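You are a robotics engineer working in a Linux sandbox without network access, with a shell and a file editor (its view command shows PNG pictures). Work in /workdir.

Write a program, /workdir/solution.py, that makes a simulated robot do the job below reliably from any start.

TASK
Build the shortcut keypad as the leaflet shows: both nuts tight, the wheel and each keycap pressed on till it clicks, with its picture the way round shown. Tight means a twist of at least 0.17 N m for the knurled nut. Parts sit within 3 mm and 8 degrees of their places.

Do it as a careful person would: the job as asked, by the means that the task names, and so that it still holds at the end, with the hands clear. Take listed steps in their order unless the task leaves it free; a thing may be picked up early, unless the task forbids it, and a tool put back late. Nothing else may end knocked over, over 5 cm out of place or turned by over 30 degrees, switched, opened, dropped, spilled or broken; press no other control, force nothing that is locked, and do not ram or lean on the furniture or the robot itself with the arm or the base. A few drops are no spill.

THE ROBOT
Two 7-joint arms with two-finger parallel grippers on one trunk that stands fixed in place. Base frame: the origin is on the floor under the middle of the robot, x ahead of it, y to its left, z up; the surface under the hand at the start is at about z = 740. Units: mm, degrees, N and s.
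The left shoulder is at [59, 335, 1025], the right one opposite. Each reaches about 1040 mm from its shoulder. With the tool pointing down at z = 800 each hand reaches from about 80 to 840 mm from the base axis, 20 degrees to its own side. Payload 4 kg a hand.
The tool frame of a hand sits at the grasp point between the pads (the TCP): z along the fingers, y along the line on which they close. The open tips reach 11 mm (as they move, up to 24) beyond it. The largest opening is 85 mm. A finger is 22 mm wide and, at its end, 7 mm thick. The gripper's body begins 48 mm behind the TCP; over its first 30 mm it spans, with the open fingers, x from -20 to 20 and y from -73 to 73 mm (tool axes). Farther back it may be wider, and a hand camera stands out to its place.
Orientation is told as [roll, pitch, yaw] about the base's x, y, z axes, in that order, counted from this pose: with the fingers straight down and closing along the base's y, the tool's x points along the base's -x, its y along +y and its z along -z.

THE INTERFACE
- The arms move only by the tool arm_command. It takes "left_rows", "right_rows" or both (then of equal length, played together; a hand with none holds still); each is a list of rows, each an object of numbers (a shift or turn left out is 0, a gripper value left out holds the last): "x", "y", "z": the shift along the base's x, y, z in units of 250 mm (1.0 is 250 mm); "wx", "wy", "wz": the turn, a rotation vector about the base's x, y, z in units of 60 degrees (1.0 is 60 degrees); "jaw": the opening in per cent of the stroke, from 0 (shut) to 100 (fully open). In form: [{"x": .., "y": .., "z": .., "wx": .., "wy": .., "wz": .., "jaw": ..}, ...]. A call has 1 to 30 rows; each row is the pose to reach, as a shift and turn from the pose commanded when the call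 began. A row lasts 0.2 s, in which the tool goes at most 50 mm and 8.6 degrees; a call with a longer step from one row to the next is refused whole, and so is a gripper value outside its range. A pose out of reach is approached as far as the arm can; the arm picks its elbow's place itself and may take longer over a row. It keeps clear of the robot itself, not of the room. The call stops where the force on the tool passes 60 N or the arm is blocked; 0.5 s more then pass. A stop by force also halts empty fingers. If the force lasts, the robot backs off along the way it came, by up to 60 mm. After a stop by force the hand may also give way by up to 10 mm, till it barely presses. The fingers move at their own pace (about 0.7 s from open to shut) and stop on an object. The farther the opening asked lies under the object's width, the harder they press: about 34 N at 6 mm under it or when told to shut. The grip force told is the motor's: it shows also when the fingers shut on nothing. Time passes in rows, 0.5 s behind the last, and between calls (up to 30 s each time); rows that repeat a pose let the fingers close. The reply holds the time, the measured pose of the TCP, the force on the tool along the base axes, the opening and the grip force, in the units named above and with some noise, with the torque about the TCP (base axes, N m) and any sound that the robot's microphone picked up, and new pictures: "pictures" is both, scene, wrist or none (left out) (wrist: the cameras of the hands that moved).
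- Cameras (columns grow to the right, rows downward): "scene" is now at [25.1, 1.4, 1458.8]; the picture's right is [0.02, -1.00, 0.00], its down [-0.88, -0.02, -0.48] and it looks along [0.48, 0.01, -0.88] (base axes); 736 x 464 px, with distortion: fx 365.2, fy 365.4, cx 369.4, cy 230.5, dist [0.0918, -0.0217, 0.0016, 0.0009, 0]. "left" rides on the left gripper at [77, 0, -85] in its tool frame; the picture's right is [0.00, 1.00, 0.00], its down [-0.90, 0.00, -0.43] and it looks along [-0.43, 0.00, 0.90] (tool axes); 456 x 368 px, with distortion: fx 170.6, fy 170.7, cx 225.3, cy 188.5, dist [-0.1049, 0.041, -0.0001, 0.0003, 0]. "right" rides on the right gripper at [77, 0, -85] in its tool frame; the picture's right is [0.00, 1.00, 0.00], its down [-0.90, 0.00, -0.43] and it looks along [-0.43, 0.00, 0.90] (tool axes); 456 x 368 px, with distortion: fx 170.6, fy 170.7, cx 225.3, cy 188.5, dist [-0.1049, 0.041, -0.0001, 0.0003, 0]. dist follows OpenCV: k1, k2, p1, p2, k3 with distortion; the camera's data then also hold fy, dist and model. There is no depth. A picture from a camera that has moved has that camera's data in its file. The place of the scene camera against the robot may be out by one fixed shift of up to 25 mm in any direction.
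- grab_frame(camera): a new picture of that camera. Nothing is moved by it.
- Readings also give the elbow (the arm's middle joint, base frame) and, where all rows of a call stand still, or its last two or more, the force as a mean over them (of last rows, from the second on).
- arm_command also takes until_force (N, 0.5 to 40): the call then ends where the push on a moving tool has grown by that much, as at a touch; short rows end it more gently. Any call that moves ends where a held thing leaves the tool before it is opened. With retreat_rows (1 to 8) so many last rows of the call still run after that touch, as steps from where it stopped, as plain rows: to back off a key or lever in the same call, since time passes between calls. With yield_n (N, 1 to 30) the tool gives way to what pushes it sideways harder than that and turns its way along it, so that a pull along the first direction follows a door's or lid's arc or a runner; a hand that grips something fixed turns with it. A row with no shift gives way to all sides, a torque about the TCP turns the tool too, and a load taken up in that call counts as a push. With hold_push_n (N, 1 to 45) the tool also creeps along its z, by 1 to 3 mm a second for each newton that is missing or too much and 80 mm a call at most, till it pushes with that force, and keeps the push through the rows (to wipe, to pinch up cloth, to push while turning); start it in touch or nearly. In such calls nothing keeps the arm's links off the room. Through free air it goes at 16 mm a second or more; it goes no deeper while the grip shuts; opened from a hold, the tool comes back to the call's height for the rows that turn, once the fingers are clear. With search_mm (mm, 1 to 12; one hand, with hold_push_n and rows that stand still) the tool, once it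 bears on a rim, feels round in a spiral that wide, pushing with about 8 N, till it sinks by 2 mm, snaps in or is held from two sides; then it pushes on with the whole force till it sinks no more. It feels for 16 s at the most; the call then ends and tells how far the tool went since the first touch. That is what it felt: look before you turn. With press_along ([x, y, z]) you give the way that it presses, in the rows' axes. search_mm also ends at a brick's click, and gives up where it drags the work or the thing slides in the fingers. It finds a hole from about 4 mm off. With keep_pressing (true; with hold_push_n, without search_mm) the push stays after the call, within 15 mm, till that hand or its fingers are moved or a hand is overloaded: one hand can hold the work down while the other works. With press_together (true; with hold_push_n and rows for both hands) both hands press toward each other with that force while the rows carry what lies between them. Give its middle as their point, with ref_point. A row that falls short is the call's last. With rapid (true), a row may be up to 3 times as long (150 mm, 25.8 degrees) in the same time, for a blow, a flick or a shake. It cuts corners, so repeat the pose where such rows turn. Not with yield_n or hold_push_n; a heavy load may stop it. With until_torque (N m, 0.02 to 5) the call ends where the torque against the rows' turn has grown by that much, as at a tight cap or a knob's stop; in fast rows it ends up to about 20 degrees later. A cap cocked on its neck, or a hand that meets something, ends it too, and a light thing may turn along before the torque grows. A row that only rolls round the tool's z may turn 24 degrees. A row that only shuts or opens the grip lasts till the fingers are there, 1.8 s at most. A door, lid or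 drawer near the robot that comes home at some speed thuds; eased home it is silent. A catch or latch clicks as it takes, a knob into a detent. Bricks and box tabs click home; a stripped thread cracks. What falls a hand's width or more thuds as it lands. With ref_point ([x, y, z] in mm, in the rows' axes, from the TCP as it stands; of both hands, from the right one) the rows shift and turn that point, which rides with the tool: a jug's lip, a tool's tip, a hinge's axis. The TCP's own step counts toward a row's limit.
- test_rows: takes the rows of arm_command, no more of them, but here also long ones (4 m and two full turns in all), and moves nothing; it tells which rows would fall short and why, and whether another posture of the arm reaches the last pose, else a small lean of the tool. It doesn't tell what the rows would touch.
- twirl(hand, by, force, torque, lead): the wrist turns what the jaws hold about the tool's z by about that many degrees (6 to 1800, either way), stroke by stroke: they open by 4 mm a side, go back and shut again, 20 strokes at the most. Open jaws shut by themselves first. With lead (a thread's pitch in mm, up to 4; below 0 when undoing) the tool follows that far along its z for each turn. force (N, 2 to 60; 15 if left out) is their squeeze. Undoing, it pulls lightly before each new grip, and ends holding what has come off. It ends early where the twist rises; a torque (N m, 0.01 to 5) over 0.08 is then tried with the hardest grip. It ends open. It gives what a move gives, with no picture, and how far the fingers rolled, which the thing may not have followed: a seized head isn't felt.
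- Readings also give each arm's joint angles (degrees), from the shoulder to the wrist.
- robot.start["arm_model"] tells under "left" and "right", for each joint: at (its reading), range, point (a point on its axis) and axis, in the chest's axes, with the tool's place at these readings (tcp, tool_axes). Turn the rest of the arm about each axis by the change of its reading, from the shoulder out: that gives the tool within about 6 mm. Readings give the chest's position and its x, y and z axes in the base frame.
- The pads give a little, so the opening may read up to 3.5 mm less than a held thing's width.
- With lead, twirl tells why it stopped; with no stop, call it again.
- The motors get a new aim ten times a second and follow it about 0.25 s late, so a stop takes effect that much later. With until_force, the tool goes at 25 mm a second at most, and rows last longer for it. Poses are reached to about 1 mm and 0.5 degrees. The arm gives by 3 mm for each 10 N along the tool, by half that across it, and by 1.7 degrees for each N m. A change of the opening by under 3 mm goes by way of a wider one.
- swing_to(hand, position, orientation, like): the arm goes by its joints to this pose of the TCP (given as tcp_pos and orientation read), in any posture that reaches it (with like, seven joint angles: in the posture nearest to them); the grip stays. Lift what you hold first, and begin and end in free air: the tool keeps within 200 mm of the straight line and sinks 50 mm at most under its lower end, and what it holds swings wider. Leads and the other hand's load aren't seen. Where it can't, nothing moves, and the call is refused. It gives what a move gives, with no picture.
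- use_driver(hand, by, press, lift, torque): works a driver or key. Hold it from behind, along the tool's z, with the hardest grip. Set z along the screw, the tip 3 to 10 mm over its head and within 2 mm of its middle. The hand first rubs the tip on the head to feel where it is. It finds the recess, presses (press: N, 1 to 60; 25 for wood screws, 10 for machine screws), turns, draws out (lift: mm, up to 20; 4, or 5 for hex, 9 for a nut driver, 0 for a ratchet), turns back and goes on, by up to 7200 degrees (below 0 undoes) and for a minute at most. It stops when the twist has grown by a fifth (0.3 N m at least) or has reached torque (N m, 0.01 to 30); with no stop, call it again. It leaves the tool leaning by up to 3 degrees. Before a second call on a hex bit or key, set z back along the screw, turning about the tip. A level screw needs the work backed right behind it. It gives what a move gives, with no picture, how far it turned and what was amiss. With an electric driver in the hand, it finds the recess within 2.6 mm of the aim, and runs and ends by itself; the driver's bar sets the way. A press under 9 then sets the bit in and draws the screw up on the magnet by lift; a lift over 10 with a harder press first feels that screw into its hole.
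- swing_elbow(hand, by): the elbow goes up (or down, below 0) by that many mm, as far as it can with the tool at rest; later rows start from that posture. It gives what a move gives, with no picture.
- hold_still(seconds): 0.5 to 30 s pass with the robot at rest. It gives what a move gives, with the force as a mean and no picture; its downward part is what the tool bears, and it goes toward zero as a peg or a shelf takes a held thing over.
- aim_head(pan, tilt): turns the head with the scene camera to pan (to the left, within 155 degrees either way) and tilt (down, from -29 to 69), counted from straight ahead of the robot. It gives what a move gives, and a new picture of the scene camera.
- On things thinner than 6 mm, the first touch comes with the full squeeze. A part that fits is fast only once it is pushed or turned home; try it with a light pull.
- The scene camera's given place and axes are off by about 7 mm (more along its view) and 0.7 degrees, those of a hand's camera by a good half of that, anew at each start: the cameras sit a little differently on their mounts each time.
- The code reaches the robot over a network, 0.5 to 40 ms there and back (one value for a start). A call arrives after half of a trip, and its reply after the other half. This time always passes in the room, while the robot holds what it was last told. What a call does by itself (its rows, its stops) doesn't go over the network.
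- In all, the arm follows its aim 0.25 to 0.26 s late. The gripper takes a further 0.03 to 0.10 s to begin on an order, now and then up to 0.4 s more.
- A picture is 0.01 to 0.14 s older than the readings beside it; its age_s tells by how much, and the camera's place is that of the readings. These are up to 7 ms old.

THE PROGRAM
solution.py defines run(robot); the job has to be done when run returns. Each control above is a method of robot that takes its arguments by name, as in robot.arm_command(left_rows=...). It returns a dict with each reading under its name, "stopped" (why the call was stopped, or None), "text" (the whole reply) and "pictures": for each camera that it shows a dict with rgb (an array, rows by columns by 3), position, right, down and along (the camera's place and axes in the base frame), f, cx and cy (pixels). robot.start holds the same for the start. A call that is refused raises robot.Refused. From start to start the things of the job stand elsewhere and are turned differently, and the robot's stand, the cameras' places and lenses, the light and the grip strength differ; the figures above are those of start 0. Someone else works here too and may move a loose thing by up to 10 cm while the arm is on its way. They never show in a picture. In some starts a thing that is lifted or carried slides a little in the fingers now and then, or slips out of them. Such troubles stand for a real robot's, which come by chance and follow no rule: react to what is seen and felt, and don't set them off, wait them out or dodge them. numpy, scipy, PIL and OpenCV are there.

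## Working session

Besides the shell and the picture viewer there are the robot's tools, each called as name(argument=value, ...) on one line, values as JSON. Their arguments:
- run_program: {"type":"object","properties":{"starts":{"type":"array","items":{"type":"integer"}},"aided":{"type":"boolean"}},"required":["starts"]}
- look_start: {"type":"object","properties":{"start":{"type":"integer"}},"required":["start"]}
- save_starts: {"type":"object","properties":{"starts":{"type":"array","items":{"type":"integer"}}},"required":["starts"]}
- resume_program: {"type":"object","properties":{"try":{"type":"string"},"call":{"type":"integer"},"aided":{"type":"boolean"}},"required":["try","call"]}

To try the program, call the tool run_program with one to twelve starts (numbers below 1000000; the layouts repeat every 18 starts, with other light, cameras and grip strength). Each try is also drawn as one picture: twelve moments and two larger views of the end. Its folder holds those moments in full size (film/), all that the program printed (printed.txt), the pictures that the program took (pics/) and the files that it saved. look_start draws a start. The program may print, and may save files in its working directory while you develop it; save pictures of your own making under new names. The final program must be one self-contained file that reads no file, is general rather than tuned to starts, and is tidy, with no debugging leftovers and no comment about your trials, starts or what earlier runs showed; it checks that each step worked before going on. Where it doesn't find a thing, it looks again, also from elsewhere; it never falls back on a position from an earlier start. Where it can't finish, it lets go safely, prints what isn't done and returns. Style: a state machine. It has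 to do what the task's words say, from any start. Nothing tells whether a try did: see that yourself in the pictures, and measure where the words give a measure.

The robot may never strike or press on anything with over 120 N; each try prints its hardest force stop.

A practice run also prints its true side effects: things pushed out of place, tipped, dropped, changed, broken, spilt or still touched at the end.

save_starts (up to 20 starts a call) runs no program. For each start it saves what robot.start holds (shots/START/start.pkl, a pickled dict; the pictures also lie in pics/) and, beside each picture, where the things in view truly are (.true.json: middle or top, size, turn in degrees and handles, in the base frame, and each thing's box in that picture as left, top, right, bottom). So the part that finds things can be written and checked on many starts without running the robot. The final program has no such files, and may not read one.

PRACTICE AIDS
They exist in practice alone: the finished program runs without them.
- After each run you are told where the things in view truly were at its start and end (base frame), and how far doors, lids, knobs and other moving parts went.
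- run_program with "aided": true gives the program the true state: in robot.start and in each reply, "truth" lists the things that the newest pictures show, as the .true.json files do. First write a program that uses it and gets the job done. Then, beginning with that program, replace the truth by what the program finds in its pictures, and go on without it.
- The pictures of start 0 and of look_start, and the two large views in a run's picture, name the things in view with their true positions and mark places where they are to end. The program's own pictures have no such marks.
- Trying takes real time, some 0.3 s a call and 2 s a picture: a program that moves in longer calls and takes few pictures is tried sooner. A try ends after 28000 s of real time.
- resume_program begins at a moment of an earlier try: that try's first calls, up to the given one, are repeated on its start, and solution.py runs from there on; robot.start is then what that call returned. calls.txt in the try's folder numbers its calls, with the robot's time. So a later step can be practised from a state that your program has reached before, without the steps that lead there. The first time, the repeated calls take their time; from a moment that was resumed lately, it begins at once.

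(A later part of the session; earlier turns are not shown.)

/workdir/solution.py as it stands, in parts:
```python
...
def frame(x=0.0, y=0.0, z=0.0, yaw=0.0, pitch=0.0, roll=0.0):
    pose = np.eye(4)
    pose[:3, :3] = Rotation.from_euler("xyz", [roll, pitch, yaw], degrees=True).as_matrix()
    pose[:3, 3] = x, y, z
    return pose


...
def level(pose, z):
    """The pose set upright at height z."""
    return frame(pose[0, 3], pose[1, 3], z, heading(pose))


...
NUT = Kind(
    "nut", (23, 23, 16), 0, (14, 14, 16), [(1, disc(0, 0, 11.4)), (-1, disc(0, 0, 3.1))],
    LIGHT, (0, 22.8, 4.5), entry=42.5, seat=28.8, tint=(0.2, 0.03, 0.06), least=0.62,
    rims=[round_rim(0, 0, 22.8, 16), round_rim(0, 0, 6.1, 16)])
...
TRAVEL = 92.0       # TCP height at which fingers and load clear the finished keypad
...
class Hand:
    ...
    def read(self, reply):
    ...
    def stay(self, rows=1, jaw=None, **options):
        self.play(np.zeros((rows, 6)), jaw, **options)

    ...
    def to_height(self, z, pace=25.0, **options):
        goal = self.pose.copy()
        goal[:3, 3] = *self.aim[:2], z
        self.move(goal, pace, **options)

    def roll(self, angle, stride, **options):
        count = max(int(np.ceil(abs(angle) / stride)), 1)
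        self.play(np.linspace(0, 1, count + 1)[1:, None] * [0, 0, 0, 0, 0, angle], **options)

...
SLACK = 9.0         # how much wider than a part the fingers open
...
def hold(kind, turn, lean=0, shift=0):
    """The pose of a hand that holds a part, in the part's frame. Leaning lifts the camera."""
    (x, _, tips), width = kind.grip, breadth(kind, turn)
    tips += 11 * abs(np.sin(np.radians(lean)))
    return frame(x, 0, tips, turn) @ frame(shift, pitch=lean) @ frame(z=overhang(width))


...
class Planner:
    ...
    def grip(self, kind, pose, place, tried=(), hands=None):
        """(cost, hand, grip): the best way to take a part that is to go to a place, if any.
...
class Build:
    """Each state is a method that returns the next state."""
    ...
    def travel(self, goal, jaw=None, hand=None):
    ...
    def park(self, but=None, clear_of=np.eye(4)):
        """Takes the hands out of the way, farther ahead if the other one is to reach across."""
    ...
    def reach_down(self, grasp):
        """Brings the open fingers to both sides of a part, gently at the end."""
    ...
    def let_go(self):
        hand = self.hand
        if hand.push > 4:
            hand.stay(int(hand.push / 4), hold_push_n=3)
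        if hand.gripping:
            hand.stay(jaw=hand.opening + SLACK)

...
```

run_program(starts=[160,161,162,163,164,165,166,167,168,169,170,171])

```text
start 160: the program ran to its end; ended at 1101 s after 656 calls; force stops 0; side effects: none; picture: runs/059_start160/film.png
truly, at the start (base frame, mm): keypad case middle [446.0, 49.0, 761.0], turned -91.0 degrees; flat battery middle [364.0, -10.0, 746.0], turned 52.0 degrees; switch board middle [396.0, 277.0, 751.0], turned -112.0 degrees; key plate middle [567.0, 323.0, 744.0], turned -75.0 degrees; knurled nut middle [262.0, 153.0, 748.0], turned -132.0 degrees; knurled nut middle [255.0, 207.0, 748.0], turned -27.0 degrees; red keycap middle [348.0, -98.0, 746.0], turned -47.0 degrees; green keycap middle [395.0, -78.0, 746.0], turned -176.0 degrees; yellow keycap middle [422.0, -277.0, 746.0], turned -8.0 degrees; blue keycap middle [326.0, -236.0, 746.0], turned -2.0 degrees; white keycap middle [321.0, 55.0, 746.0], turned 26.0 degrees; black keycap middle [509.0, 32.0, 746.0], turned 14.0 degrees; orange keycap middle [560.0, -137.0, 746.0], turned 87.0 degrees; purple keycap middle [271.0, 49.0, 746.0], turned -135.0 degrees; keypad wheel middle [509.0, -152.0, 748.0], turned 164.0 degrees; keypad leaflet middle [742.0, 113.0, 873.0], turned -90.0 degrees
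truly, at the end (base frame, mm): keypad case middle [446.0, 50.0, 761.0], turned -91.0 degrees; switch board middle [446.0, 49.0, 770.0], turned -91.0 degrees; key plate middle [446.0, 49.0, 765.0], turned -91.0 degrees; knurled nut middle [448.0, 133.0, 777.0], turned 171.0 degrees; knurled nut middle [444.0, -33.0, 777.0], turned -144.0 degrees; red keycap middle [465.0, 99.0, 779.0], turned -91.0 degrees; green keycap middle [464.0, 76.0, 779.0], turned -92.0 degrees; yellow keycap middle [463.0, 53.0, 779.0], turned -92.0 degrees; blue keycap middle [463.0, 30.0, 779.0], turned -92.0 degrees; white keycap middle [431.0, 99.0, 779.0], turned -91.0 degrees; black keycap middle [430.0, 77.0, 779.0], turned -92.0 degrees; orange keycap middle [429.0, 54.0, 779.0], turned -91.0 degrees; purple keycap middle [429.0, 31.0, 779.0], turned -92.0 degrees; keypad wheel middle [445.0, 0.0, 779.0], turned 133.0 degrees; putty eraser middle [398.0, -510.0, 749.0], turned -98.0 degrees; pastels middle [498.0, -500.0, 750.0], turned -84.0 degrees
setback: the fingers met something on their way to the plate
setback: the part slipped out of the fingers
the keypad is built

start 161: the program ran to its end; ended at 1129 s after 658 calls; force stops 0; side effects: none; picture: runs/059_start161/film.png
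truly, at the start (base frame, mm): keypad case middle [490.0, -118.0, 761.0], turned -4.0 degrees; flat battery middle [437.0, 103.0, 746.0], turned 38.0 degrees; switch board middle [467.0, 261.0, 751.0], turned -75.0 degrees; key plate middle [657.0, 281.0, 744.0], turned -74.0 degrees; knurled nut middle [377.0, 192.0, 748.0], turned 150.0 degrees; knurled nut middle [652.0, 126.0, 748.0], turned 27.0 degrees; red keycap middle [574.0, -304.0, 746.0], turned -163.0 degrees; green keycap middle [417.0, -190.0, 746.0], turned -176.0 degrees; yellow keycap middle [526.0, 60.0, 746.0], turned 122.0 degrees; blue keycap middle [558.0, -198.0, 746.0], turned 53.0 degrees; white keycap middle [682.0, -275.0, 746.0], turned 35.0 degrees; black keycap middle [707.0, -63.0, 746.0], turned -135.0 degrees; orange keycap middle [480.0, -227.0, 746.0], turned -75.0 degrees; purple keycap middle [421.0, -298.0, 746.0], turned 166.0 degrees; keypad wheel middle [579.0, 86.0, 748.0], turned -29.0 degrees; putty eraser middle [498.0, -560.0, 749.0], turned -98.0 degrees
truly, at the end (base frame, mm): keypad case middle [491.0, -118.0, 761.0], turned -4.0 degrees; switch board middle [491.0, -118.0, 770.0], turned 176.0 degrees; key plate middle [491.0, -118.0, 765.0], turned 176.0 degrees; knurled nut middle [573.0, -125.0, 777.0], turned -116.0 degrees; knurled nut middle [408.0, -112.0, 777.0], turned 170.0 degrees; red keycap middle [540.0, -139.0, 779.0], turned 176.0 degrees; green keycap middle [517.0, -137.0, 779.0], turned 176.0 degrees; yellow keycap middle [494.0, -136.0, 779.0], turned 176.0 degrees; blue keycap middle [471.0, -134.0, 779.0], turned 175.0 degrees; white keycap middle [542.0, -105.0, 779.0], turned 175.0 degrees; black keycap middle [519.0, -103.0, 779.0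], turned 175.0 degrees; orange keycap middle [496.0, -102.0, 779.0], turned 176.0 degrees; purple keycap middle [473.0, -100.0, 779.0], turned 176.0 degrees; keypad wheel middle [442.0, -115.0, 779.0], turned -63.0 degrees; putty eraser middle [498.0, -560.0, 749.0], turned -98.0 degrees; pastels middle [598.0, -550.0, 750.0], turned -84.0 degrees
setback: the board does not go in
setback: the part slipped out of the fingers
the keypad is built

start 162: the program ran to its end; ended at 1186 s after 687 calls; force stops 0; side effects: none; picture: runs/059_start162/film.png
truly, at the start (base frame, mm): keypad case middle [500.0, -83.0, 761.0], turned -4.0 degrees; flat battery middle [496.0, 166.0, 746.0], turned 110.0 degrees; switch board middle [566.0, 137.0, 751.0], turned -89.0 degrees; key plate middle [669.0, 203.0, 744.0], turned 92.0 degrees; knurled nut middle [474.0, 60.0, 748.0], turned -157.0 degrees; knurled nut middle [508.0, -169.0, 748.0], turned -50.0 degrees; red keycap middle [606.0, -236.0, 746.0], turned 51.0 degrees; green keycap middle [359.0, -98.0, 746.0], turned -152.0 degrees; yellow keycap middle [351.0, -209.0, 746.0], turned -79.0 degrees; blue keycap middle [651.0, 5.0, 746.0], turned -149.0 degrees; white keycap middle [423.0, 63.0, 746.0], turned 81.0 degrees; black keycap middle [543.0, -9.0, 746.0], turned -55.0 degrees; orange keycap middle [432.0, -239.0, 746.0], turned 169.0 degrees; purple keycap middle [396.0, -298.0, 746.0], turned -163.0 degrees; keypad wheel middle [369.0, 81.0, 748.0], turned 106.0 degrees; keypad leaflet middle [841.0, -25.0, 873.0], turned -89.0 degrees
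truly, at the end (base frame, mm): keypad case middle [502.0, -86.0, 761.0], turned -5.0 degrees; switch board middle [502.0, -86.0, 770.0], turned 175.0 degrees; key plate middle [503.0, -86.0, 765.0], turned 175.0 degrees; knurled nut middle [585.0, -93.0, 777.0], turned -32.0 degrees; knurled nut middle [420.0, -78.0, 777.0], turned 45.0 degrees; red keycap middle [551.0, -107.0, 779.0], turned 174.0 degrees; green keycap middle [528.0, -105.0, 779.0], turned 174.0 degrees; yellow keycap middle [505.0, -103.0, 779.0], turned 174.0 degrees; blue keycap middle [482.0, -101.0, 779.0], turned 174.0 degrees; white keycap middle [554.0, -73.0, 779.0], turned 175.0 degrees; black keycap middle [531.0, -71.0, 779.0], turned 175.0 degrees; orange keycap middle [508.0, -69.0, 779.0], turned 175.0 degrees; purple keycap middle [485.0, -67.0, 779.0], turned 176.0 degrees; keypad wheel middle [454.0, -81.0, 779.0], turned -110.0 degrees; putty eraser middle [498.0, -610.0, 749.0], turned -98.0 degrees; pastels middle [598.0, -600.0, 750.0], turned -84.0 degrees
setback: the fingers met something on their way to the plate
setback: the plate does not go in
setback: the part slipped out of the fingers
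the keypad is built

start 163: the program ran to its end; ended at 1146 s after 667 calls; force stops 0; side effects: none; picture: runs/059_start163/film.png
truly, at the start (base frame, mm): keypad case middle [455.0, 17.0, 761.0], turned -170.0 degrees; flat battery middle [323.0, 148.0, 746.0], turned 70.0 degrees; switch board middle [394.0, 295.0, 751.0], turned 12.0 degrees; key plate middle [591.0, 214.0, 744.0], turned -98.0 degrees; knurled nut middle [320.0, -156.0, 748.0], turned -18.0 degrees; knurled nut middle [394.0, 171.0, 748.0], turned -19.0 degrees; red keycap middle [442.0, -95.0, 746.0], turned -136.0 degrees; green keycap middle [407.0, -311.0, 746.0], turned 44.0 degrees; yellow keycap middle [479.0, -152.0, 746.0], turned 127.0 degrees; blue keycap middle [438.0, -165.0, 746.0], turned 36.0 degrees; white keycap middle [360.0, -457.0, 746.0], turned -173.0 degrees; black keycap middle [631.0, -425.0, 746.0], turned -111.0 degrees; orange keycap middle [526.0, -128.0, 746.0], turned 45.0 degrees; purple keycap middle [649.0, -129.0, 746.0], turned 51.0 degrees; keypad wheel middle [630.0, -86.0, 748.0], turned 103.0 degrees; keypad leaflet middle [786.0, 86.0, 873.0], turned -93.0 degrees
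truly, at the end (base frame, mm): keypad case middle [459.0, 17.0, 761.0], turned -170.0 degrees; switch board middle [459.0, 17.0, 770.0], turned 10.0 degrees; key plate middle [459.0, 17.0, 765.0], turned 10.0 degrees; knurled nut middle [541.0, 31.0, 777.0], turned 153.0 degrees; knurled nut middle [377.0, 3.0, 777.0], turned -59.0 degrees; red keycap middle [407.0, 25.0, 779.0], turned 10.0 degrees; green keycap middle [429.0, 29.0, 779.0], turned 11.0 degrees; yellow keycap middle [452.0, 33.0, 779.0], turned 10.0 degrees; blue keycap middle [475.0, 37.0, 779.0], turned 11.0 degrees; white keycap middle [412.0, -8.0, 779.0], turned 10.0 degrees; black keycap middle [435.0, -4.0, 779.0], turned 10.0 degrees; orange keycap middle [458.0, 0.0, 779.0], turned 10.0 degrees; purple keycap middle [480.0, 4.0, 779.0], turned 10.0 degrees; keypad wheel middle [507.0, 26.0, 779.0], turned 113.0 degrees; putty eraser middle [448.0, -610.0, 749.0], turned -98.0 degrees; lid middle [700.0, 570.0, 908.0], turned -95.0 degrees
setback: the part slipped out of the fingers
setback: the part slipped out of the fingers
setback: the part slipped out of the fingers
the keypad is built

start 164: the program ran to its end; ended at 1041 s after 615 calls; force stops 0; side effects: none; picture: runs/059_start164/film.png
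truly, at the start (base frame, mm): keypad case middle [448.0, 80.0, 761.0], turned -90.0 degrees; flat battery middle [286.0, 194.0, 746.0], turned 107.0 degrees; switch board middle [371.0, 340.0, 751.0], turned -90.0 degrees; key plate middle [538.0, 294.0, 744.0], turned -88.0 degrees; knurled nut middle [354.0, 3.0, 748.0], turned -178.0 degrees; knurled nut middle [531.0, 24.0, 748.0], turned -143.0 degrees; red keycap middle [588.0, -76.0, 746.0], turned 123.0 degrees; green keycap middle [394.0, -54.0, 746.0], turned 5.0 degrees; yellow keycap middle [541.0, -97.0, 746.0], turned -156.0 degrees; blue keycap middle [323.0, -210.0, 746.0], turned -162.0 degrees; white keycap middle [429.0, -113.0, 746.0], turned 143.0 degrees; black keycap middle [345.0, -82.0, 746.0], turned -56.0 degrees; orange keycap middle [355.0, -254.0, 746.0], turned -130.0 degrees; purple keycap middle [575.0, 17.0, 746.0], turned 51.0 degrees; keypad wheel middle [433.0, -53.0, 748.0], turned -177.0 degrees; keypad leaflet middle [717.0, 126.0, 873.0], turned -89.0 degrees
truly, at the end (base frame, mm): keypad case middle [450.0, 80.0, 761.0], turned -90.0 degrees; switch board middle [450.0, 80.0, 770.0], turned -90.0 degrees; key plate middle [450.0, 80.0, 765.0], turned -90.0 degrees; knurled nut middle [450.0, 163.0, 777.0], turned 130.0 degrees; knurled nut middle [450.0, -3.0, 777.0], turned 166.0 degrees; red keycap middle [468.0, 130.0, 779.0], turned -91.0 degrees; green keycap middle [467.0, 107.0, 779.0], turned -90.0 degrees; yellow keycap middle [467.0, 84.0, 779.0], turned -91.0 degrees; blue keycap middle [467.0, 61.0, 779.0], turned -90.0 degrees; white keycap middle [434.0, 130.0, 779.0], turned -90.0 degrees; black keycap middle [433.0, 107.0, 779.0], turned -91.0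 degrees; orange keycap middle [433.0, 84.0, 779.0], turned -91.0 degrees; purple keycap middle [433.0, 61.0, 779.0], turned -90.0 degrees; keypad wheel middle [450.0, 31.0, 779.0], turned -176.0 degrees; putty eraser middle [398.0, -510.0, 749.0], turned -98.0 degrees; pastels middle [498.0, -500.0, 750.0], turned -84.0 degrees
the keypad is built

start 165: the program ran to its end; ended at 1087 s after 644 calls; force stops 0; side effects: none; picture: runs/059_start165/film.png
truly, at the start (base frame, mm): keypad case middle [265.0, -28.0, 761.0], turned 96.0 degrees; flat battery middle [436.0, 108.0, 746.0], turned -67.0 degrees; switch board middle [355.0, 277.0, 751.0], turned 137.0 degrees; key plate middle [556.0, 277.0, 744.0], turned -84.0 degrees; knurled nut middle [494.0, 132.0, 748.0], turned 60.0 degrees; knurled nut middle [443.0, -57.0, 748.0], turned 17.0 degrees; red keycap middle [353.0, -17.0, 746.0], turned -15.0 degrees; green keycap middle [278.0, -254.0, 746.0], turned -172.0 degrees; yellow keycap middle [362.0, -156.0, 746.0], turned -75.0 degrees; blue keycap middle [398.0, 12.0, 746.0], turned -127.0 degrees; white keycap middle [544.0, -93.0, 746.0], turned -91.0 degrees; black keycap middle [414.0, -305.0, 746.0], turned -24.0 degrees; orange keycap middle [485.0, -97.0, 746.0], turned -119.0 degrees; purple keycap middle [577.0, 91.0, 746.0], turned 63.0 degrees; keypad wheel middle [507.0, -34.0, 748.0], turned -13.0 degrees; keypad leaflet middle [749.0, 3.0, 873.0], turned -81.0 degrees
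truly, at the end (base frame, mm): keypad case middle [265.0, -28.0, 761.0], turned 95.0 degrees; switch board middle [265.0, -27.0, 770.0], turned 95.0 degrees; key plate middle [266.0, -27.0, 765.0], turned 95.0 degrees; knurled nut middle [273.0, -111.0, 777.0], turned 102.0 degrees; knurled nut middle [258.0, 55.0, 777.0], turned 62.0 degrees; red keycap middle [253.0, -79.0, 779.0], turned 95.0 degrees; green keycap middle [251.0, -56.0, 779.0], turned 95.0 degrees; yellow keycap middle [249.0, -33.0, 779.0], turned 95.0 degrees; blue keycap middle [247.0, -10.0, 779.0], turned 95.0 degrees; white keycap middle [287.0, -76.0, 779.0], turned 95.0 degrees; black keycap middle [285.0, -53.0, 779.0], turned 95.0 degrees; orange keycap middle [283.0, -30.0, 779.0], turned 95.0 degrees; purple keycap middle [281.0, -7.0, 779.0], turned 95.0 degrees; keypad wheel middle [261.0, 21.0, 779.0], turned -69.0 degrees; putty eraser middle [398.0, -560.0, 749.0], turned -98.0 degrees; pastels middle [498.0, -550.0, 750.0], turned -84.0 degrees
the keypad is built

start 166: the program ran to its end; ended at 1183 s after 701 calls; force stops 0; side effects: none; picture: runs/059_start166/film.png
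truly, at the start (base frame, mm): keypad case middle [508.0, -63.0, 761.0], turned 153.0 degrees; flat battery middle [338.0, -31.0, 746.0], turned 50.0 degrees; switch board middle [289.0, 129.0, 751.0], turned 89.0 degrees; key plate middle [459.0, 164.0, 744.0], turned -84.0 degrees; knurled nut middle [263.0, 283.0, 748.0], turned 54.0 degrees; knurled nut middle [359.0, 167.0, 748.0], turned 55.0 degrees; red keycap middle [506.0, -273.0, 746.0], turned 99.0 degrees; green keycap middle [444.0, -220.0, 746.0], turned -142.0 degrees; yellow keycap middle [381.0, 58.0, 746.0], turned 81.0 degrees; blue keycap middle [318.0, -265.0, 746.0], turned 115.0 degrees; white keycap middle [581.0, -240.0, 746.0], turned 82.0 degrees; black keycap middle [510.0, -370.0, 746.0], turned 120.0 degrees; orange keycap middle [558.0, 36.0, 746.0], turned -139.0 degrees; purple keycap middle [543.0, -411.0, 746.0], turned -51.0 degrees; keypad wheel middle [366.0, -135.0, 748.0], turned 85.0 degrees; keypad leaflet middle [758.0, -76.0, 873.0], turned -89.0 degrees
truly, at the end (base frame, mm): keypad case middle [515.0, -60.0, 761.0], turned 150.0 degrees; switch board middle [515.0, -60.0, 770.0], turned 150.0 degrees; key plate middle [515.0, -60.0, 765.0], turned 150.0 degrees; knurled nut middle [443.0, -19.0, 777.0], turned -149.0 degrees; knurled nut middle [587.0, -102.0, 777.0], turned -180.0 degrees; red keycap middle [550.0, -100.0, 779.0], turned 150.0 degrees; green keycap middle [530.0, -89.0, 779.0], turned 150.0 degrees; yellow keycap middle [510.0, -77.0, 779.0], turned 150.0 degrees; blue keycap middle [490.0, -66.0, 779.0], turned 150.0 degrees; white keycap middle [567.0, -71.0, 779.0], turned 150.0 degrees; black keycap middle [547.0, -59.0, 779.0], turned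 149.0 degrees; orange keycap middle [527.0, -48.0, 779.0], turned 149.0 degrees; purple keycap middle [507.0, -36.0, 779.0], turned 150.0 degrees; keypad wheel middle [473.0, -36.0, 779.0], turned 85.0 degrees; lid middle [650.0, 570.0, 908.0], turned -95.0 degrees; putty eraser middle [398.0, -610.0, 749.0], turned -98.0 degrees
setback: the keypad is not where it was
setback: the part slipped out of the fingers
setback: the fingers did not close on the nut
the keypad is built

start 167: the program ran to its end; ended at 1104 s after 650 calls; force stops 0; side effects: none; picture: runs/059_start167/film.png
truly, at the start (base frame, mm): keypad case middle [534.0, -7.0, 761.0], turned 95.0 degrees; flat battery middle [371.0, 92.0, 746.0], turned -134.0 degrees; switch board middle [429.0, 254.0, 751.0], turned -166.0 degrees; key plate middle [627.0, 251.0, 744.0], turned 68.0 degrees; knurled nut middle [340.0, 163.0, 748.0], turned 120.0 degrees; knurled nut middle [523.0, 142.0, 748.0], turned 131.0 degrees; red keycap middle [550.0, -221.0, 746.0], turned -173.0 degrees; green keycap middle [663.0, -402.0, 746.0], turned 79.0 degrees; yellow keycap middle [687.0, -54.0, 746.0], turned -125.0 degrees; blue keycap middle [518.0, -266.0, 746.0], turned -8.0 degrees; white keycap middle [447.0, 6.0, 746.0], turned 153.0 degrees; black keycap middle [591.0, -211.0, 746.0], turned 106.0 degrees; orange keycap middle [634.0, -13.0, 746.0], turned -69.0 degrees; purple keycap middle [467.0, -81.0, 746.0], turned -121.0 degrees; keypad wheel middle [541.0, -164.0, 748.0], turned 86.0 degrees; keypad leaflet middle [827.0, 31.0, 873.0], turned -87.0 degrees
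truly, at the end (base frame, mm): keypad case middle [535.0, -7.0, 761.0], turned 95.0 degrees; switch board middle [535.0, -7.0, 770.0], turned -85.0 degrees; key plate middle [535.0, -7.0, 765.0], turned -85.0 degrees; knurled nut middle [542.0, -90.0, 777.0], turned 33.0 degrees; knurled nut middle [528.0, 76.0, 777.0], turned 60.0 degrees; red keycap middle [548.0, 44.0, 779.0], turned -85.0 degrees; green keycap middle [550.0, 21.0, 779.0], turned -85.0 degrees; yellow keycap middle [551.0, -1.0, 779.0], turned -85.0 degrees; blue keycap middle [553.0, -24.0, 779.0], turned -86.0 degrees; white keycap middle [514.0, 42.0, 779.0], turned -85.0 degrees; black keycap middle [516.0, 19.0, 779.0], turned -85.0 degrees; orange keycap middle [518.0, -4.0, 779.0], turned -85.0 degrees; purple keycap middle [519.0, -27.0, 779.0], turned -85.0 degrees; keypad wheel middle [539.0, -56.0, 779.0], turned 40.0 degrees; putty eraser middle [498.0, -610.0, 749.0], turned -98.0 degrees; pastels middle [598.0, -600.0, 750.0], turned -84.0 degrees
setback: the part slipped out of the fingers
setback: the fingers did not close on the red keycap
the keypad is built

start 168: the program ran to its end; ended at 1084 s after 628 calls; force stops 0; side effects: none; picture: runs/059_start168/film.png
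truly, at the start (base frame, mm): keypad case middle [632.0, -215.0, 761.0], turned -108.0 degrees; flat battery middle [510.0, 116.0, 746.0], turned 137.0 degrees; switch board middle [438.0, 311.0, 751.0], turned 93.0 degrees; key plate middle [547.0, 276.0, 744.0], turned -87.0 degrees; knurled nut middle [390.0, 56.0, 748.0], turned 148.0 degrees; knurled nut middle [288.0, 105.0, 748.0], turned 179.0 degrees; red keycap middle [442.0, 0.0, 746.0], turned -31.0 degrees; green keycap middle [335.0, -97.0, 746.0], turned -19.0 degrees; yellow keycap middle [512.0, 55.0, 746.0], turned 170.0 degrees; blue keycap middle [512.0, -120.0, 746.0], turned -112.0 degrees; white keycap middle [283.0, 29.0, 746.0], turned 116.0 degrees; black keycap middle [334.0, 31.0, 746.0], turned -173.0 degrees; orange keycap middle [495.0, -193.0, 746.0], turned -111.0 degrees; purple keycap middle [423.0, -183.0, 746.0], turned -2.0 degrees; keypad wheel middle [571.0, 116.0, 748.0], turned -167.0 degrees; pastels middle [548.0, -450.0, 750.0], turned -84.0 degrees
truly, at the end (base frame, mm): keypad case middle [549.0, -17.0, 761.0], turned -151.0 degrees; key plate middle [549.0, -17.0, 765.0], turned 28.0 degrees; knurled nut middle [622.0, 23.0, 777.0], turned 125.0 degrees; knurled nut middle [476.0, -56.0, 777.0], turned 157.0 degrees; red keycap middle [497.0, -26.0, 779.0], turned 29.0 degrees; green keycap middle [517.0, -15.0, 779.0], turned 28.0 degrees; yellow keycap middle [537.0, -4.0, 779.0], turned 29.0 degrees; blue keycap middle [558.0, 7.0, 779.0], turned 28.0 degrees; white keycap middle [513.0, -56.0, 779.0], turned 29.0 degrees; black keycap middle [533.0, -45.0, 779.0], turned 28.0 degrees; orange keycap middle [554.0, -34.0, 779.0], turned 28.0 degrees;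 purple keycap middle [574.0, -23.0, 779.0], turned 29.0 degrees; keypad wheel middle [592.0, 6.0, 779.0], turned 161.0 degrees; putty eraser middle [448.0, -460.0, 749.0], turned -98.0 degrees; pastels middle [548.0, -450.0, 750.0], turned -84.0 degrees; lid middle [700.0, 720.0, 908.0], turned -95.0 degrees
the keypad is built

start 169: the program ran to its end; ended at 1223 s after 712 calls; force stops 0; side effects: none; picture: runs/059_start169/film.png
truly, at the start (base frame, mm): keypad case middle [582.0, 70.0, 761.0], turned -162.0 degrees; flat battery middle [411.0, 235.0, 746.0], turned -30.0 degrees; switch board middle [511.0, 258.0, 751.0], turned -79.0 degrees; key plate middle [628.0, 315.0, 744.0], turned -91.0 degrees; knurled nut middle [613.0, 178.0, 748.0], turned -135.0 degrees; knurled nut middle [369.0, 109.0, 748.0], turned 65.0 degrees; red keycap middle [677.0, -47.0, 746.0], turned 116.0 degrees; green keycap middle [494.0, -80.0, 746.0], turned -94.0 degrees; yellow keycap middle [370.0, 174.0, 746.0], turned -116.0 degrees; blue keycap middle [432.0, 82.0, 746.0], turned 4.0 degrees; white keycap middle [634.0, -349.0, 746.0], turned -44.0 degrees; black keycap middle [400.0, -96.0, 746.0], turned 149.0 degrees; orange keycap middle [550.0, -367.0, 746.0], turned 9.0 degrees; purple keycap middle [628.0, -268.0, 746.0], turned 157.0 degrees; keypad wheel middle [418.0, 19.0, 748.0], turned 33.0 degrees; putty eraser middle [498.0, -510.0, 749.0], turned -98.0 degrees
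truly, at the end (base frame, mm): keypad case middle [454.0, -165.0, 761.0], turned 179.0 degrees; switch board middle [455.0, -165.0, 770.0], turned 179.0 degrees; key plate middle [455.0, -165.0, 765.0], turned 179.0 degrees; knurled nut middle [371.0, -164.0, 777.0], turned 114.0 degrees; knurled nut middle [537.0, -167.0, 777.0], turned -16.0 degrees; red keycap middle [504.0, -184.0, 779.0], turned 179.0 degrees; green keycap middle [481.0, -183.0, 779.0], turned 179.0 degrees; yellow keycap middle [458.0, -183.0, 779.0], turned 179.0 degrees; blue keycap middle [435.0, -182.0, 779.0], turned 179.0 degrees; white keycap middle [505.0, -150.0, 779.0], turned 178.0 degrees; black keycap middle [482.0, -149.0, 779.0], turned 179.0 degrees; orange keycap middle [459.0, -149.0, 779.0], turned 178.0 degrees; purple keycap middle [436.0, -148.0, 779.0], turned 179.0 degrees; keypad wheel middle [406.0, -164.0, 779.0], turned 2.0 degrees; putty eraser middle [498.0, -510.0, 749.0], turned -98.0 degrees; pastels middle [598.0, -500.0, 750.0], turned -84.0 degrees
setback: the board does not go in
setback: the part slipped out of the fingers
the keypad is built

start 170: the program ran to its end; ended at 1091 s after 659 calls; force stops 0; side effects: none; picture: runs/059_start170/film.png
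truly, at the start (base frame, mm): keypad case middle [429.0, 71.0, 761.0], turned 6.0 degrees; flat battery middle [411.0, 230.0, 746.0], turned -6.0 degrees; switch board middle [507.0, 340.0, 751.0], turned 88.0 degrees; key plate middle [604.0, 214.0, 744.0], turned 92.0 degrees; knurled nut middle [351.0, 410.0, 748.0], turned -113.0 degrees; knurled nut middle [384.0, -79.0, 748.0], turned -139.0 degrees; red keycap middle [579.0, -63.0, 746.0], turned -36.0 degrees; green keycap middle [413.0, -1.0, 746.0], turned -154.0 degrees; yellow keycap middle [584.0, -204.0, 746.0], turned -135.0 degrees; blue keycap middle [544.0, 146.0, 746.0], turned -168.0 degrees; white keycap middle [474.0, 150.0, 746.0], turned -136.0 degrees; black keycap middle [485.0, -94.0, 746.0], turned 0.0 degrees; orange keycap middle [522.0, -187.0, 746.0], turned 17.0 degrees; purple keycap middle [636.0, -124.0, 746.0], turned -76.0 degrees; keypad wheel middle [360.0, -195.0, 748.0], turned -71.0 degrees; keypad leaflet middle [786.0, -14.0, 873.0], turned -85.0 degrees
truly, at the end (base frame, mm): keypad case middle [431.0, 71.0, 761.0], turned 4.0 degrees; switch board middle [431.0, 71.0, 770.0], turned 4.0 degrees; key plate middle [431.0, 71.0, 765.0], turned 4.0 degrees; knurled nut middle [349.0, 65.0, 777.0], turned 142.0 degrees; knurled nut middle [514.0, 77.0, 777.0], turned -95.0 degrees; red keycap middle [380.0, 85.0, 779.0], turned 5.0 degrees; green keycap middle [403.0, 86.0, 779.0], turned 4.0 degrees; yellow keycap middle [426.0, 88.0, 779.0], turned 4.0 degrees; blue keycap middle [449.0, 90.0, 779.0], turned 4.0 degrees; white keycap middle [382.0, 51.0, 779.0], turned 4.0 degrees; black keycap middle [405.0, 52.0, 779.0], turned 4.0 degrees; orange keycap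 middle [428.0, 54.0, 779.0], turned 5.0 degrees; purple keycap middle [451.0, 56.0, 779.0], turned 4.0 degrees; keypad wheel middle [480.0, 75.0, 779.0], turned -38.0 degrees; putty eraser middle [448.0, -510.0, 749.0], turned -98.0 degrees; pastels middle [548.0, -500.0, 750.0], turned -84.0 degrees
setback: the fingers met something on their way to the nut
setback: the part slipped out of the fingers
the keypad is built

start 171: the program ran to its end; ended at 1037 s after 620 calls; force stops 0; side effects: none; picture: runs/059_start171/film.png
truly, at the start (base frame, mm): keypad case middle [486.0, 79.0, 761.0], turned 46.0 degrees; flat battery middle [272.0, 112.0, 746.0], turned 85.0 degrees; switch board middle [412.0, 285.0, 751.0], turned -99.0 degrees; key plate middle [562.0, 312.0, 744.0], turned -89.0 degrees; knurled nut middle [708.0, 309.0, 748.0], turned 5.0 degrees; knurled nut middle [326.0, 292.0, 748.0], turned -117.0 degrees; red keycap middle [429.0, -80.0, 746.0], turned 70.0 degrees; green keycap middle [497.0, -44.0, 746.0], turned 60.0 degrees; yellow keycap middle [359.0, -140.0, 746.0], turned -159.0 degrees; blue keycap middle [383.0, -84.0, 746.0], turned -108.0 degrees; white keycap middle [641.0, -210.0, 746.0], turned 126.0 degrees; black keycap middle [303.0, -97.0, 746.0], turned -83.0 degrees; orange keycap middle [350.0, -270.0, 746.0], turned 11.0 degrees; purple keycap middle [505.0, -117.0, 746.0], turned -180.0 degrees; keypad wheel middle [451.0, -249.0, 748.0], turned 29.0 degrees; pastels middle [498.0, -500.0, 750.0], turned -84.0 degrees
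truly, at the end (base frame, mm): keypad case middle [485.0, 80.0, 761.0], turned 46.0 degrees; switch board middle [485.0, 80.0, 770.0], turned -134.0 degrees; key plate middle [485.0, 80.0, 765.0], turned -134.0 degrees; knurled nut middle [543.0, 140.0, 777.0], turned 120.0 degrees; knurled nut middle [427.0, 20.0, 777.0], turned 148.0 degrees; red keycap middle [532.0, 104.0, 779.0], turned -134.0 degrees; green keycap middle [516.0, 88.0, 779.0], turned -134.0 degrees; yellow keycap middle [500.0, 71.0, 779.0], turned -134.0 degrees; blue keycap middle [484.0, 55.0, 779.0], turned -134.0 degrees; white keycap middle [508.0, 128.0, 779.0], turned -134.0 degrees; black keycap middle [492.0, 111.0, 779.0], turned -134.0 degrees; orange keycap middle [476.0, 95.0, 779.0], turned -135.0 degrees; purple keycap middle [460.0, 78.0, 779.0], turned -134.0 degrees; keypad wheel middle [451.0, 45.0, 779.0], turned -45.0 degrees; putty eraser middle [398.0, -510.0, 749.0], turned -98.0 degrees; pastels middle [498.0, -500.0, 750.0], turned -84.0 degrees
the keypad is built
```

```bash
cd /workdir; cp solution.py dev/solution_final_059.py; cp -r dev/src dev/src_059; ls runs/059_start168 | head; ls runs/059_start168/pics | wc -l; sed -n 1,6p runs/059_start168/calls.txt | cut -c1-260; grep -n "until_torque" runs/059_start168/calls.txt | cut -c1-260 | tail -12; cat dev/tight.sh
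```

```text
calls.txt
film
film.png
pics
printed.txt
solution.py
172
1 3.2 s arm_command
2 5.5 s arm_command
3 6.6 s aim_head
4 12.1 s arm_command
5 12.8 s arm_command
6 12.9 s grab_frame
#!/bin/bash
for r in /workdir/runs/$1; do echo -n "${r##*_}: "; grep -E "n24 hold_push_n=5 until_torque|^TIGHTEN" $r/log.txt | sed -E 's/^TIGHTEN.*/||/; s/.*until_torque=0(\.[0-9]{1,2}).* w([0-9.]+) .*M\[[^]]*\](.*)\|.* y([-0-9]+) tilt.* (g[0-9]+)/\1:\4:\5:\3/; s/:[^:]*hand\):.*/T/; s/: *$/-/' | tr '\n' ' '; grep -B2 "^FEEL_NUT" $r/log.txt | grep until_force | sed -E 's/.*-> [-0-9.]+ [-0-9.]+ ([0-9.]+).*/top\1/' | tr '\n' ' '; echo; done
```

View /workdir/runs/059_start169/film.png

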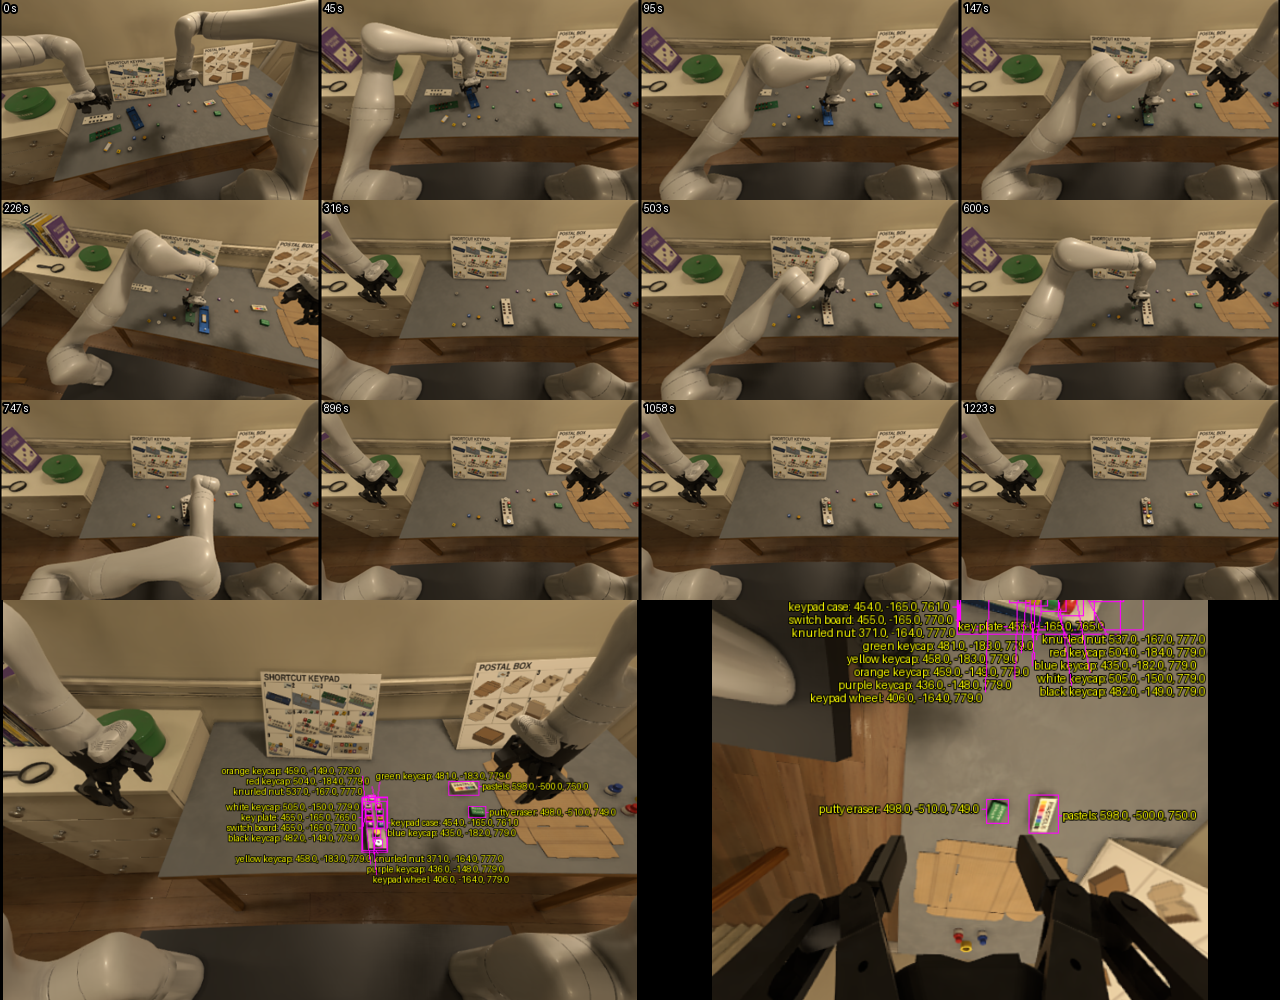

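```bash
cd /workdir; cat > dev/mont59.py <<'EOF'
import glob, cv2, numpy as np, sys, os
runs = sorted(glob.glob(f'/workdir/runs/{sys.argv[1]}_start*'))
ends, bats = [], []
for r in runs:
    pics = sorted(p for p in glob.glob(r + '/pics/*') if p.endswith(('.png', '.jpg')))
    wrist = [p for p in pics if 'scene' not in os.path.basename(p)]
    im = cv2.imread(wrist[-1])[20:250, 60:400]
    im = cv2.resize(im, None, fx=1.3, fy=1.3, interpolation=cv2.INTER_CUBIC)
    cv2.putText(im, r[-3:], (4, 18), 0, 0.6, (0, 255, 255), 2)
    ends.append(im)
    before = [a for a, b in zip(pics, pics[1:]) if 'scene' in os.path.basename(b) and 'scene' not in os.path.basename(a)]
    row = []
    for p in before[1:5]:
        im = cv2.resize(cv2.imread(p)[0:280, 50:410], None, fx=0.55, fy=0.55, interpolation=cv2.INTER_AREA)
        cv2.putText(im, r[-3:] + ' ' + os.path.basename(p)[:3], (4, 14), 0, 0.45, (0, 255, 255), 1)
        row.append(im)
    bats.append(np.hstack(row))
cv2.imwrite('/workdir/dev/m_end.png', np.vstack([np.hstack(ends[i:i + 4]) for i in range(0, 12, 4)]))
cv2.imwrite('/workdir/dev/m_bat.png', np.vstack([np.hstack(bats[i:i + 2]) for i in range(0, 12, 2)]))
EOF
python3 dev/mont59.py 059; ls runs/059_start160/pics | head -30 | tr '\n' ' '
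```

```text
000_left.json 000_left.png 000_right.json 000_right.png 000_scene.json 000_scene.png 003_scene.json 003_scene.png 007_left.json 007_left.png 010_left.json 010_left.png 014_left.json 014_left.png 018_left.json 018_left.png 021_scene.json 021_scene.png 022_scene.json 022_scene.png 026_left.json 026_left.png 029_left.json 029_left.png 040_left.json 040_left.png 055_left.json 055_left.png 066_left.json 066_left.png 
```

View /workdir/dev/m_end.png

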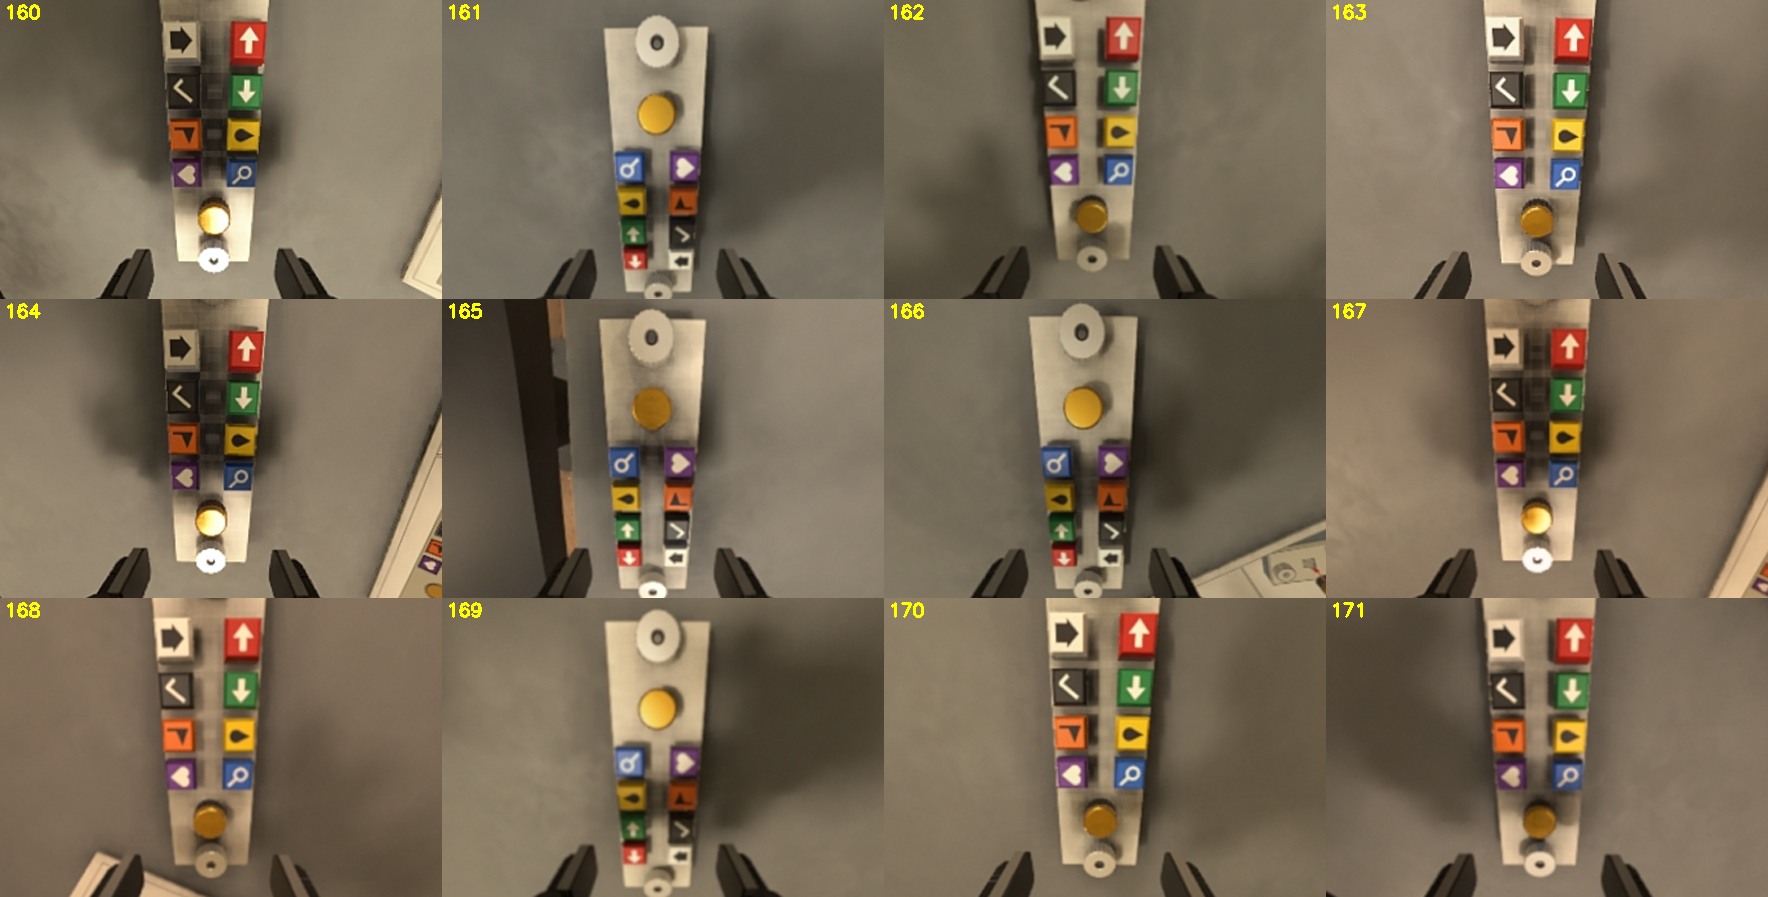

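View /workdir/dev/m_bat.png

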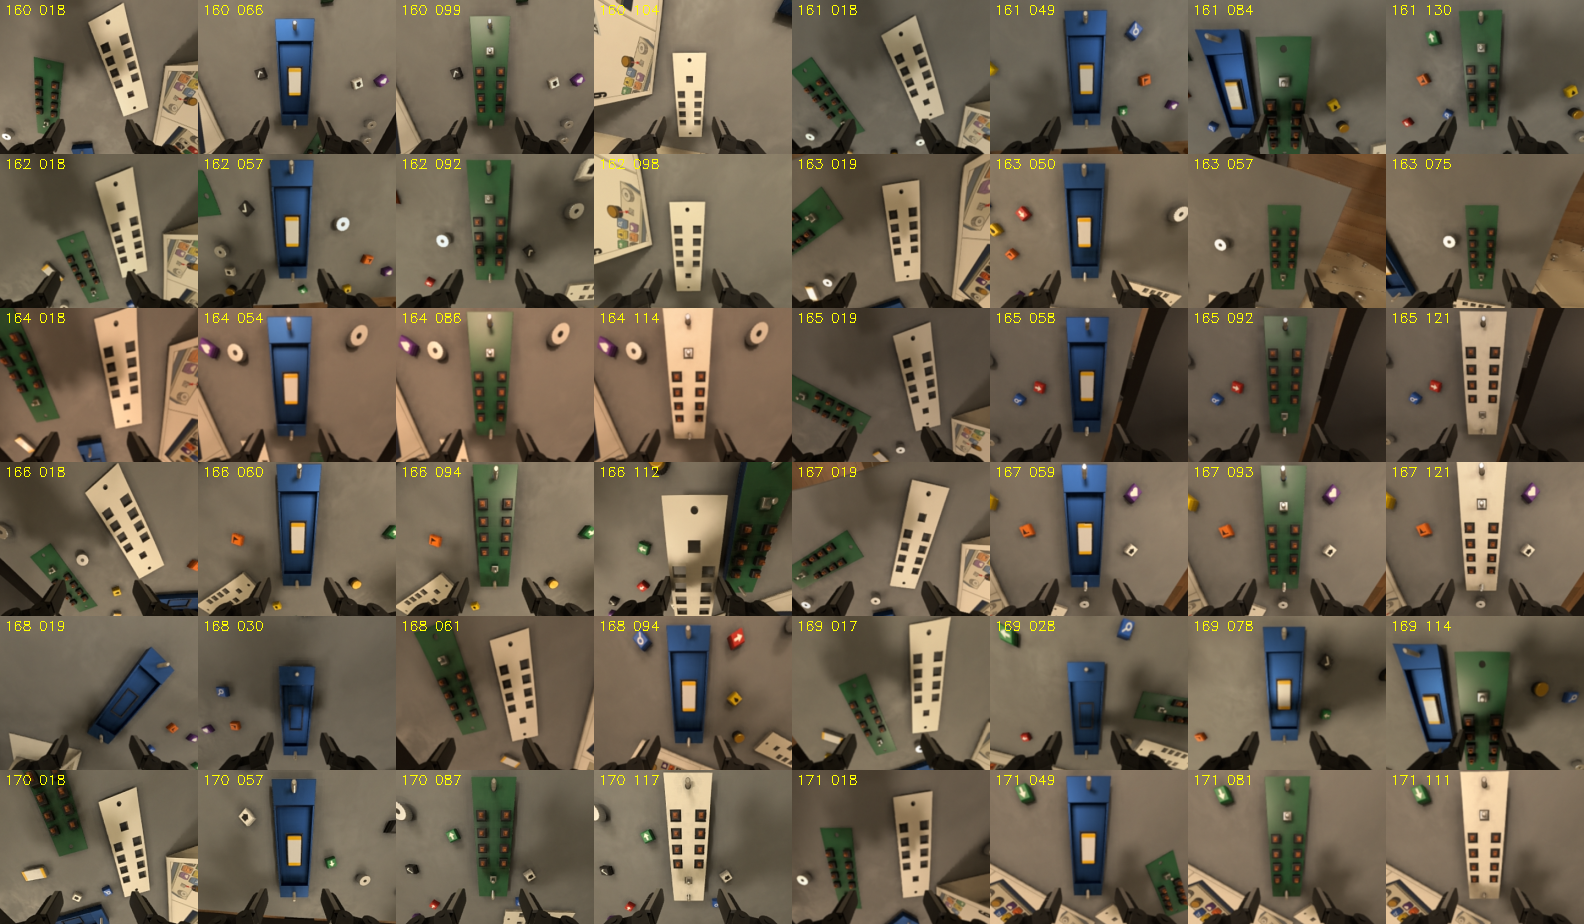

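```bash
cd /workdir; cp dev/solution_final_059.py solution.py; cat >> solution.py <<'EOF'


def run(robot):
    b = Build(robot)
    def truth():
        t = robot.aim_head(pan=0, tilt=55)["truth"]
        return t
    t = truth()
    def items(t):
        if isinstance(t, dict):
            out = []
            for v in t.values():
                out += items(v) if isinstance(v, (list, dict)) and "name" not in t else []
            return out if "name" not in t else [t]
        return [i for v in t if isinstance(v, (list, dict)) for i in items(v)]
    its = items(t)
    if not its:
        print(str(t)[:600]); return
    nuts = [i for i in its if "nut" in i["name"]][:2]
    print([{k: v for k, v in i.items() if k not in ("box", "size")} for i in its if "nut" in i["name"] or "case" in i["name"]])
    for n in nuts:
        x, y, _ = n["middle"]
        hand = b.hand = b.hands[0 if y > -50 else 1]
        b.park(but=hand)
        b.kind = NUT
        pose = frame(x, y, NUT.seat, 0)
        grasp = pose @ hold(NUT, 20 * hand.sign)
        b.travel(level(grasp, TRAVEL + 20), NUT.grip[1] + SLACK)
        b.reach_down(grasp)
        hand.stay(jaw=0)
        hand.stay(4, hold_push_n=5)
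        log = []
        for _ in range(24):
            hand.roll(-0.25, 1, hold_push_n=5)
            log.append(hand.twist)
            if min(log[-2:]) >= 0.18:
                break
        print("twist", log)
        b.let_go()
        hand.to_height(120)
    b.park()
    print([{k: v for k, v in i.items() if k not in ("box", "size")} for i in items(truth()) if "nut" in i["name"] or "case" in i["name"]])
EOF
tail -1 runs/059_start160/calls.txt; tail -1 runs/059_start166/calls.txt; tail -1 runs/059_start171/calls.txt; python3 -c "
import json,glob
f=glob.glob('/workdir/shots/0/pics/*scene.true.json')[0]
print(open(f).read()[:400])"
```

```text
656 1100.7 s arm_command
701 1183.1 s arm_command
620 1037.4 s arm_command
{"time_s": 0.0, "things": [{"name": "keypad case", "centre": [500.0, -83.0, 761.0], "size": [190.0, 58.0, 42.0], "yaw": -4.0, "tilt": 0, "foot_top_z": [740.0, 782.0], "box": [395, 162, 423, 237]}, {"name": "flat battery", "centre": [496.0, 166.0, 746.0], "size": [50.0, 22.0, 12.0], "yaw": 110.0, "tilt": 0, "foot_top_z": [740.0, 752.0], "box": [293, 193, 316, 207]}, {"name": "switch board", "centre
```

```bash
cd /workdir; sed -i 's/n\["middle"\]/n["centre"]/; s/("box", "size")/("box", "size", "foot_top_z", "tilt")/g' solution.py; cp solution.py dev/measure.py; tail -5 solution.py | cut -c1-150
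```

```text
        print("twist", log)
        b.let_go()
        hand.to_height(120)
    b.park()
    print([{k: v for k, v in i.items() if k not in ("box", "size", "foot_top_z", "tilt")} for i in items(truth()) if "nut" in i["name"] or "case" in i
```

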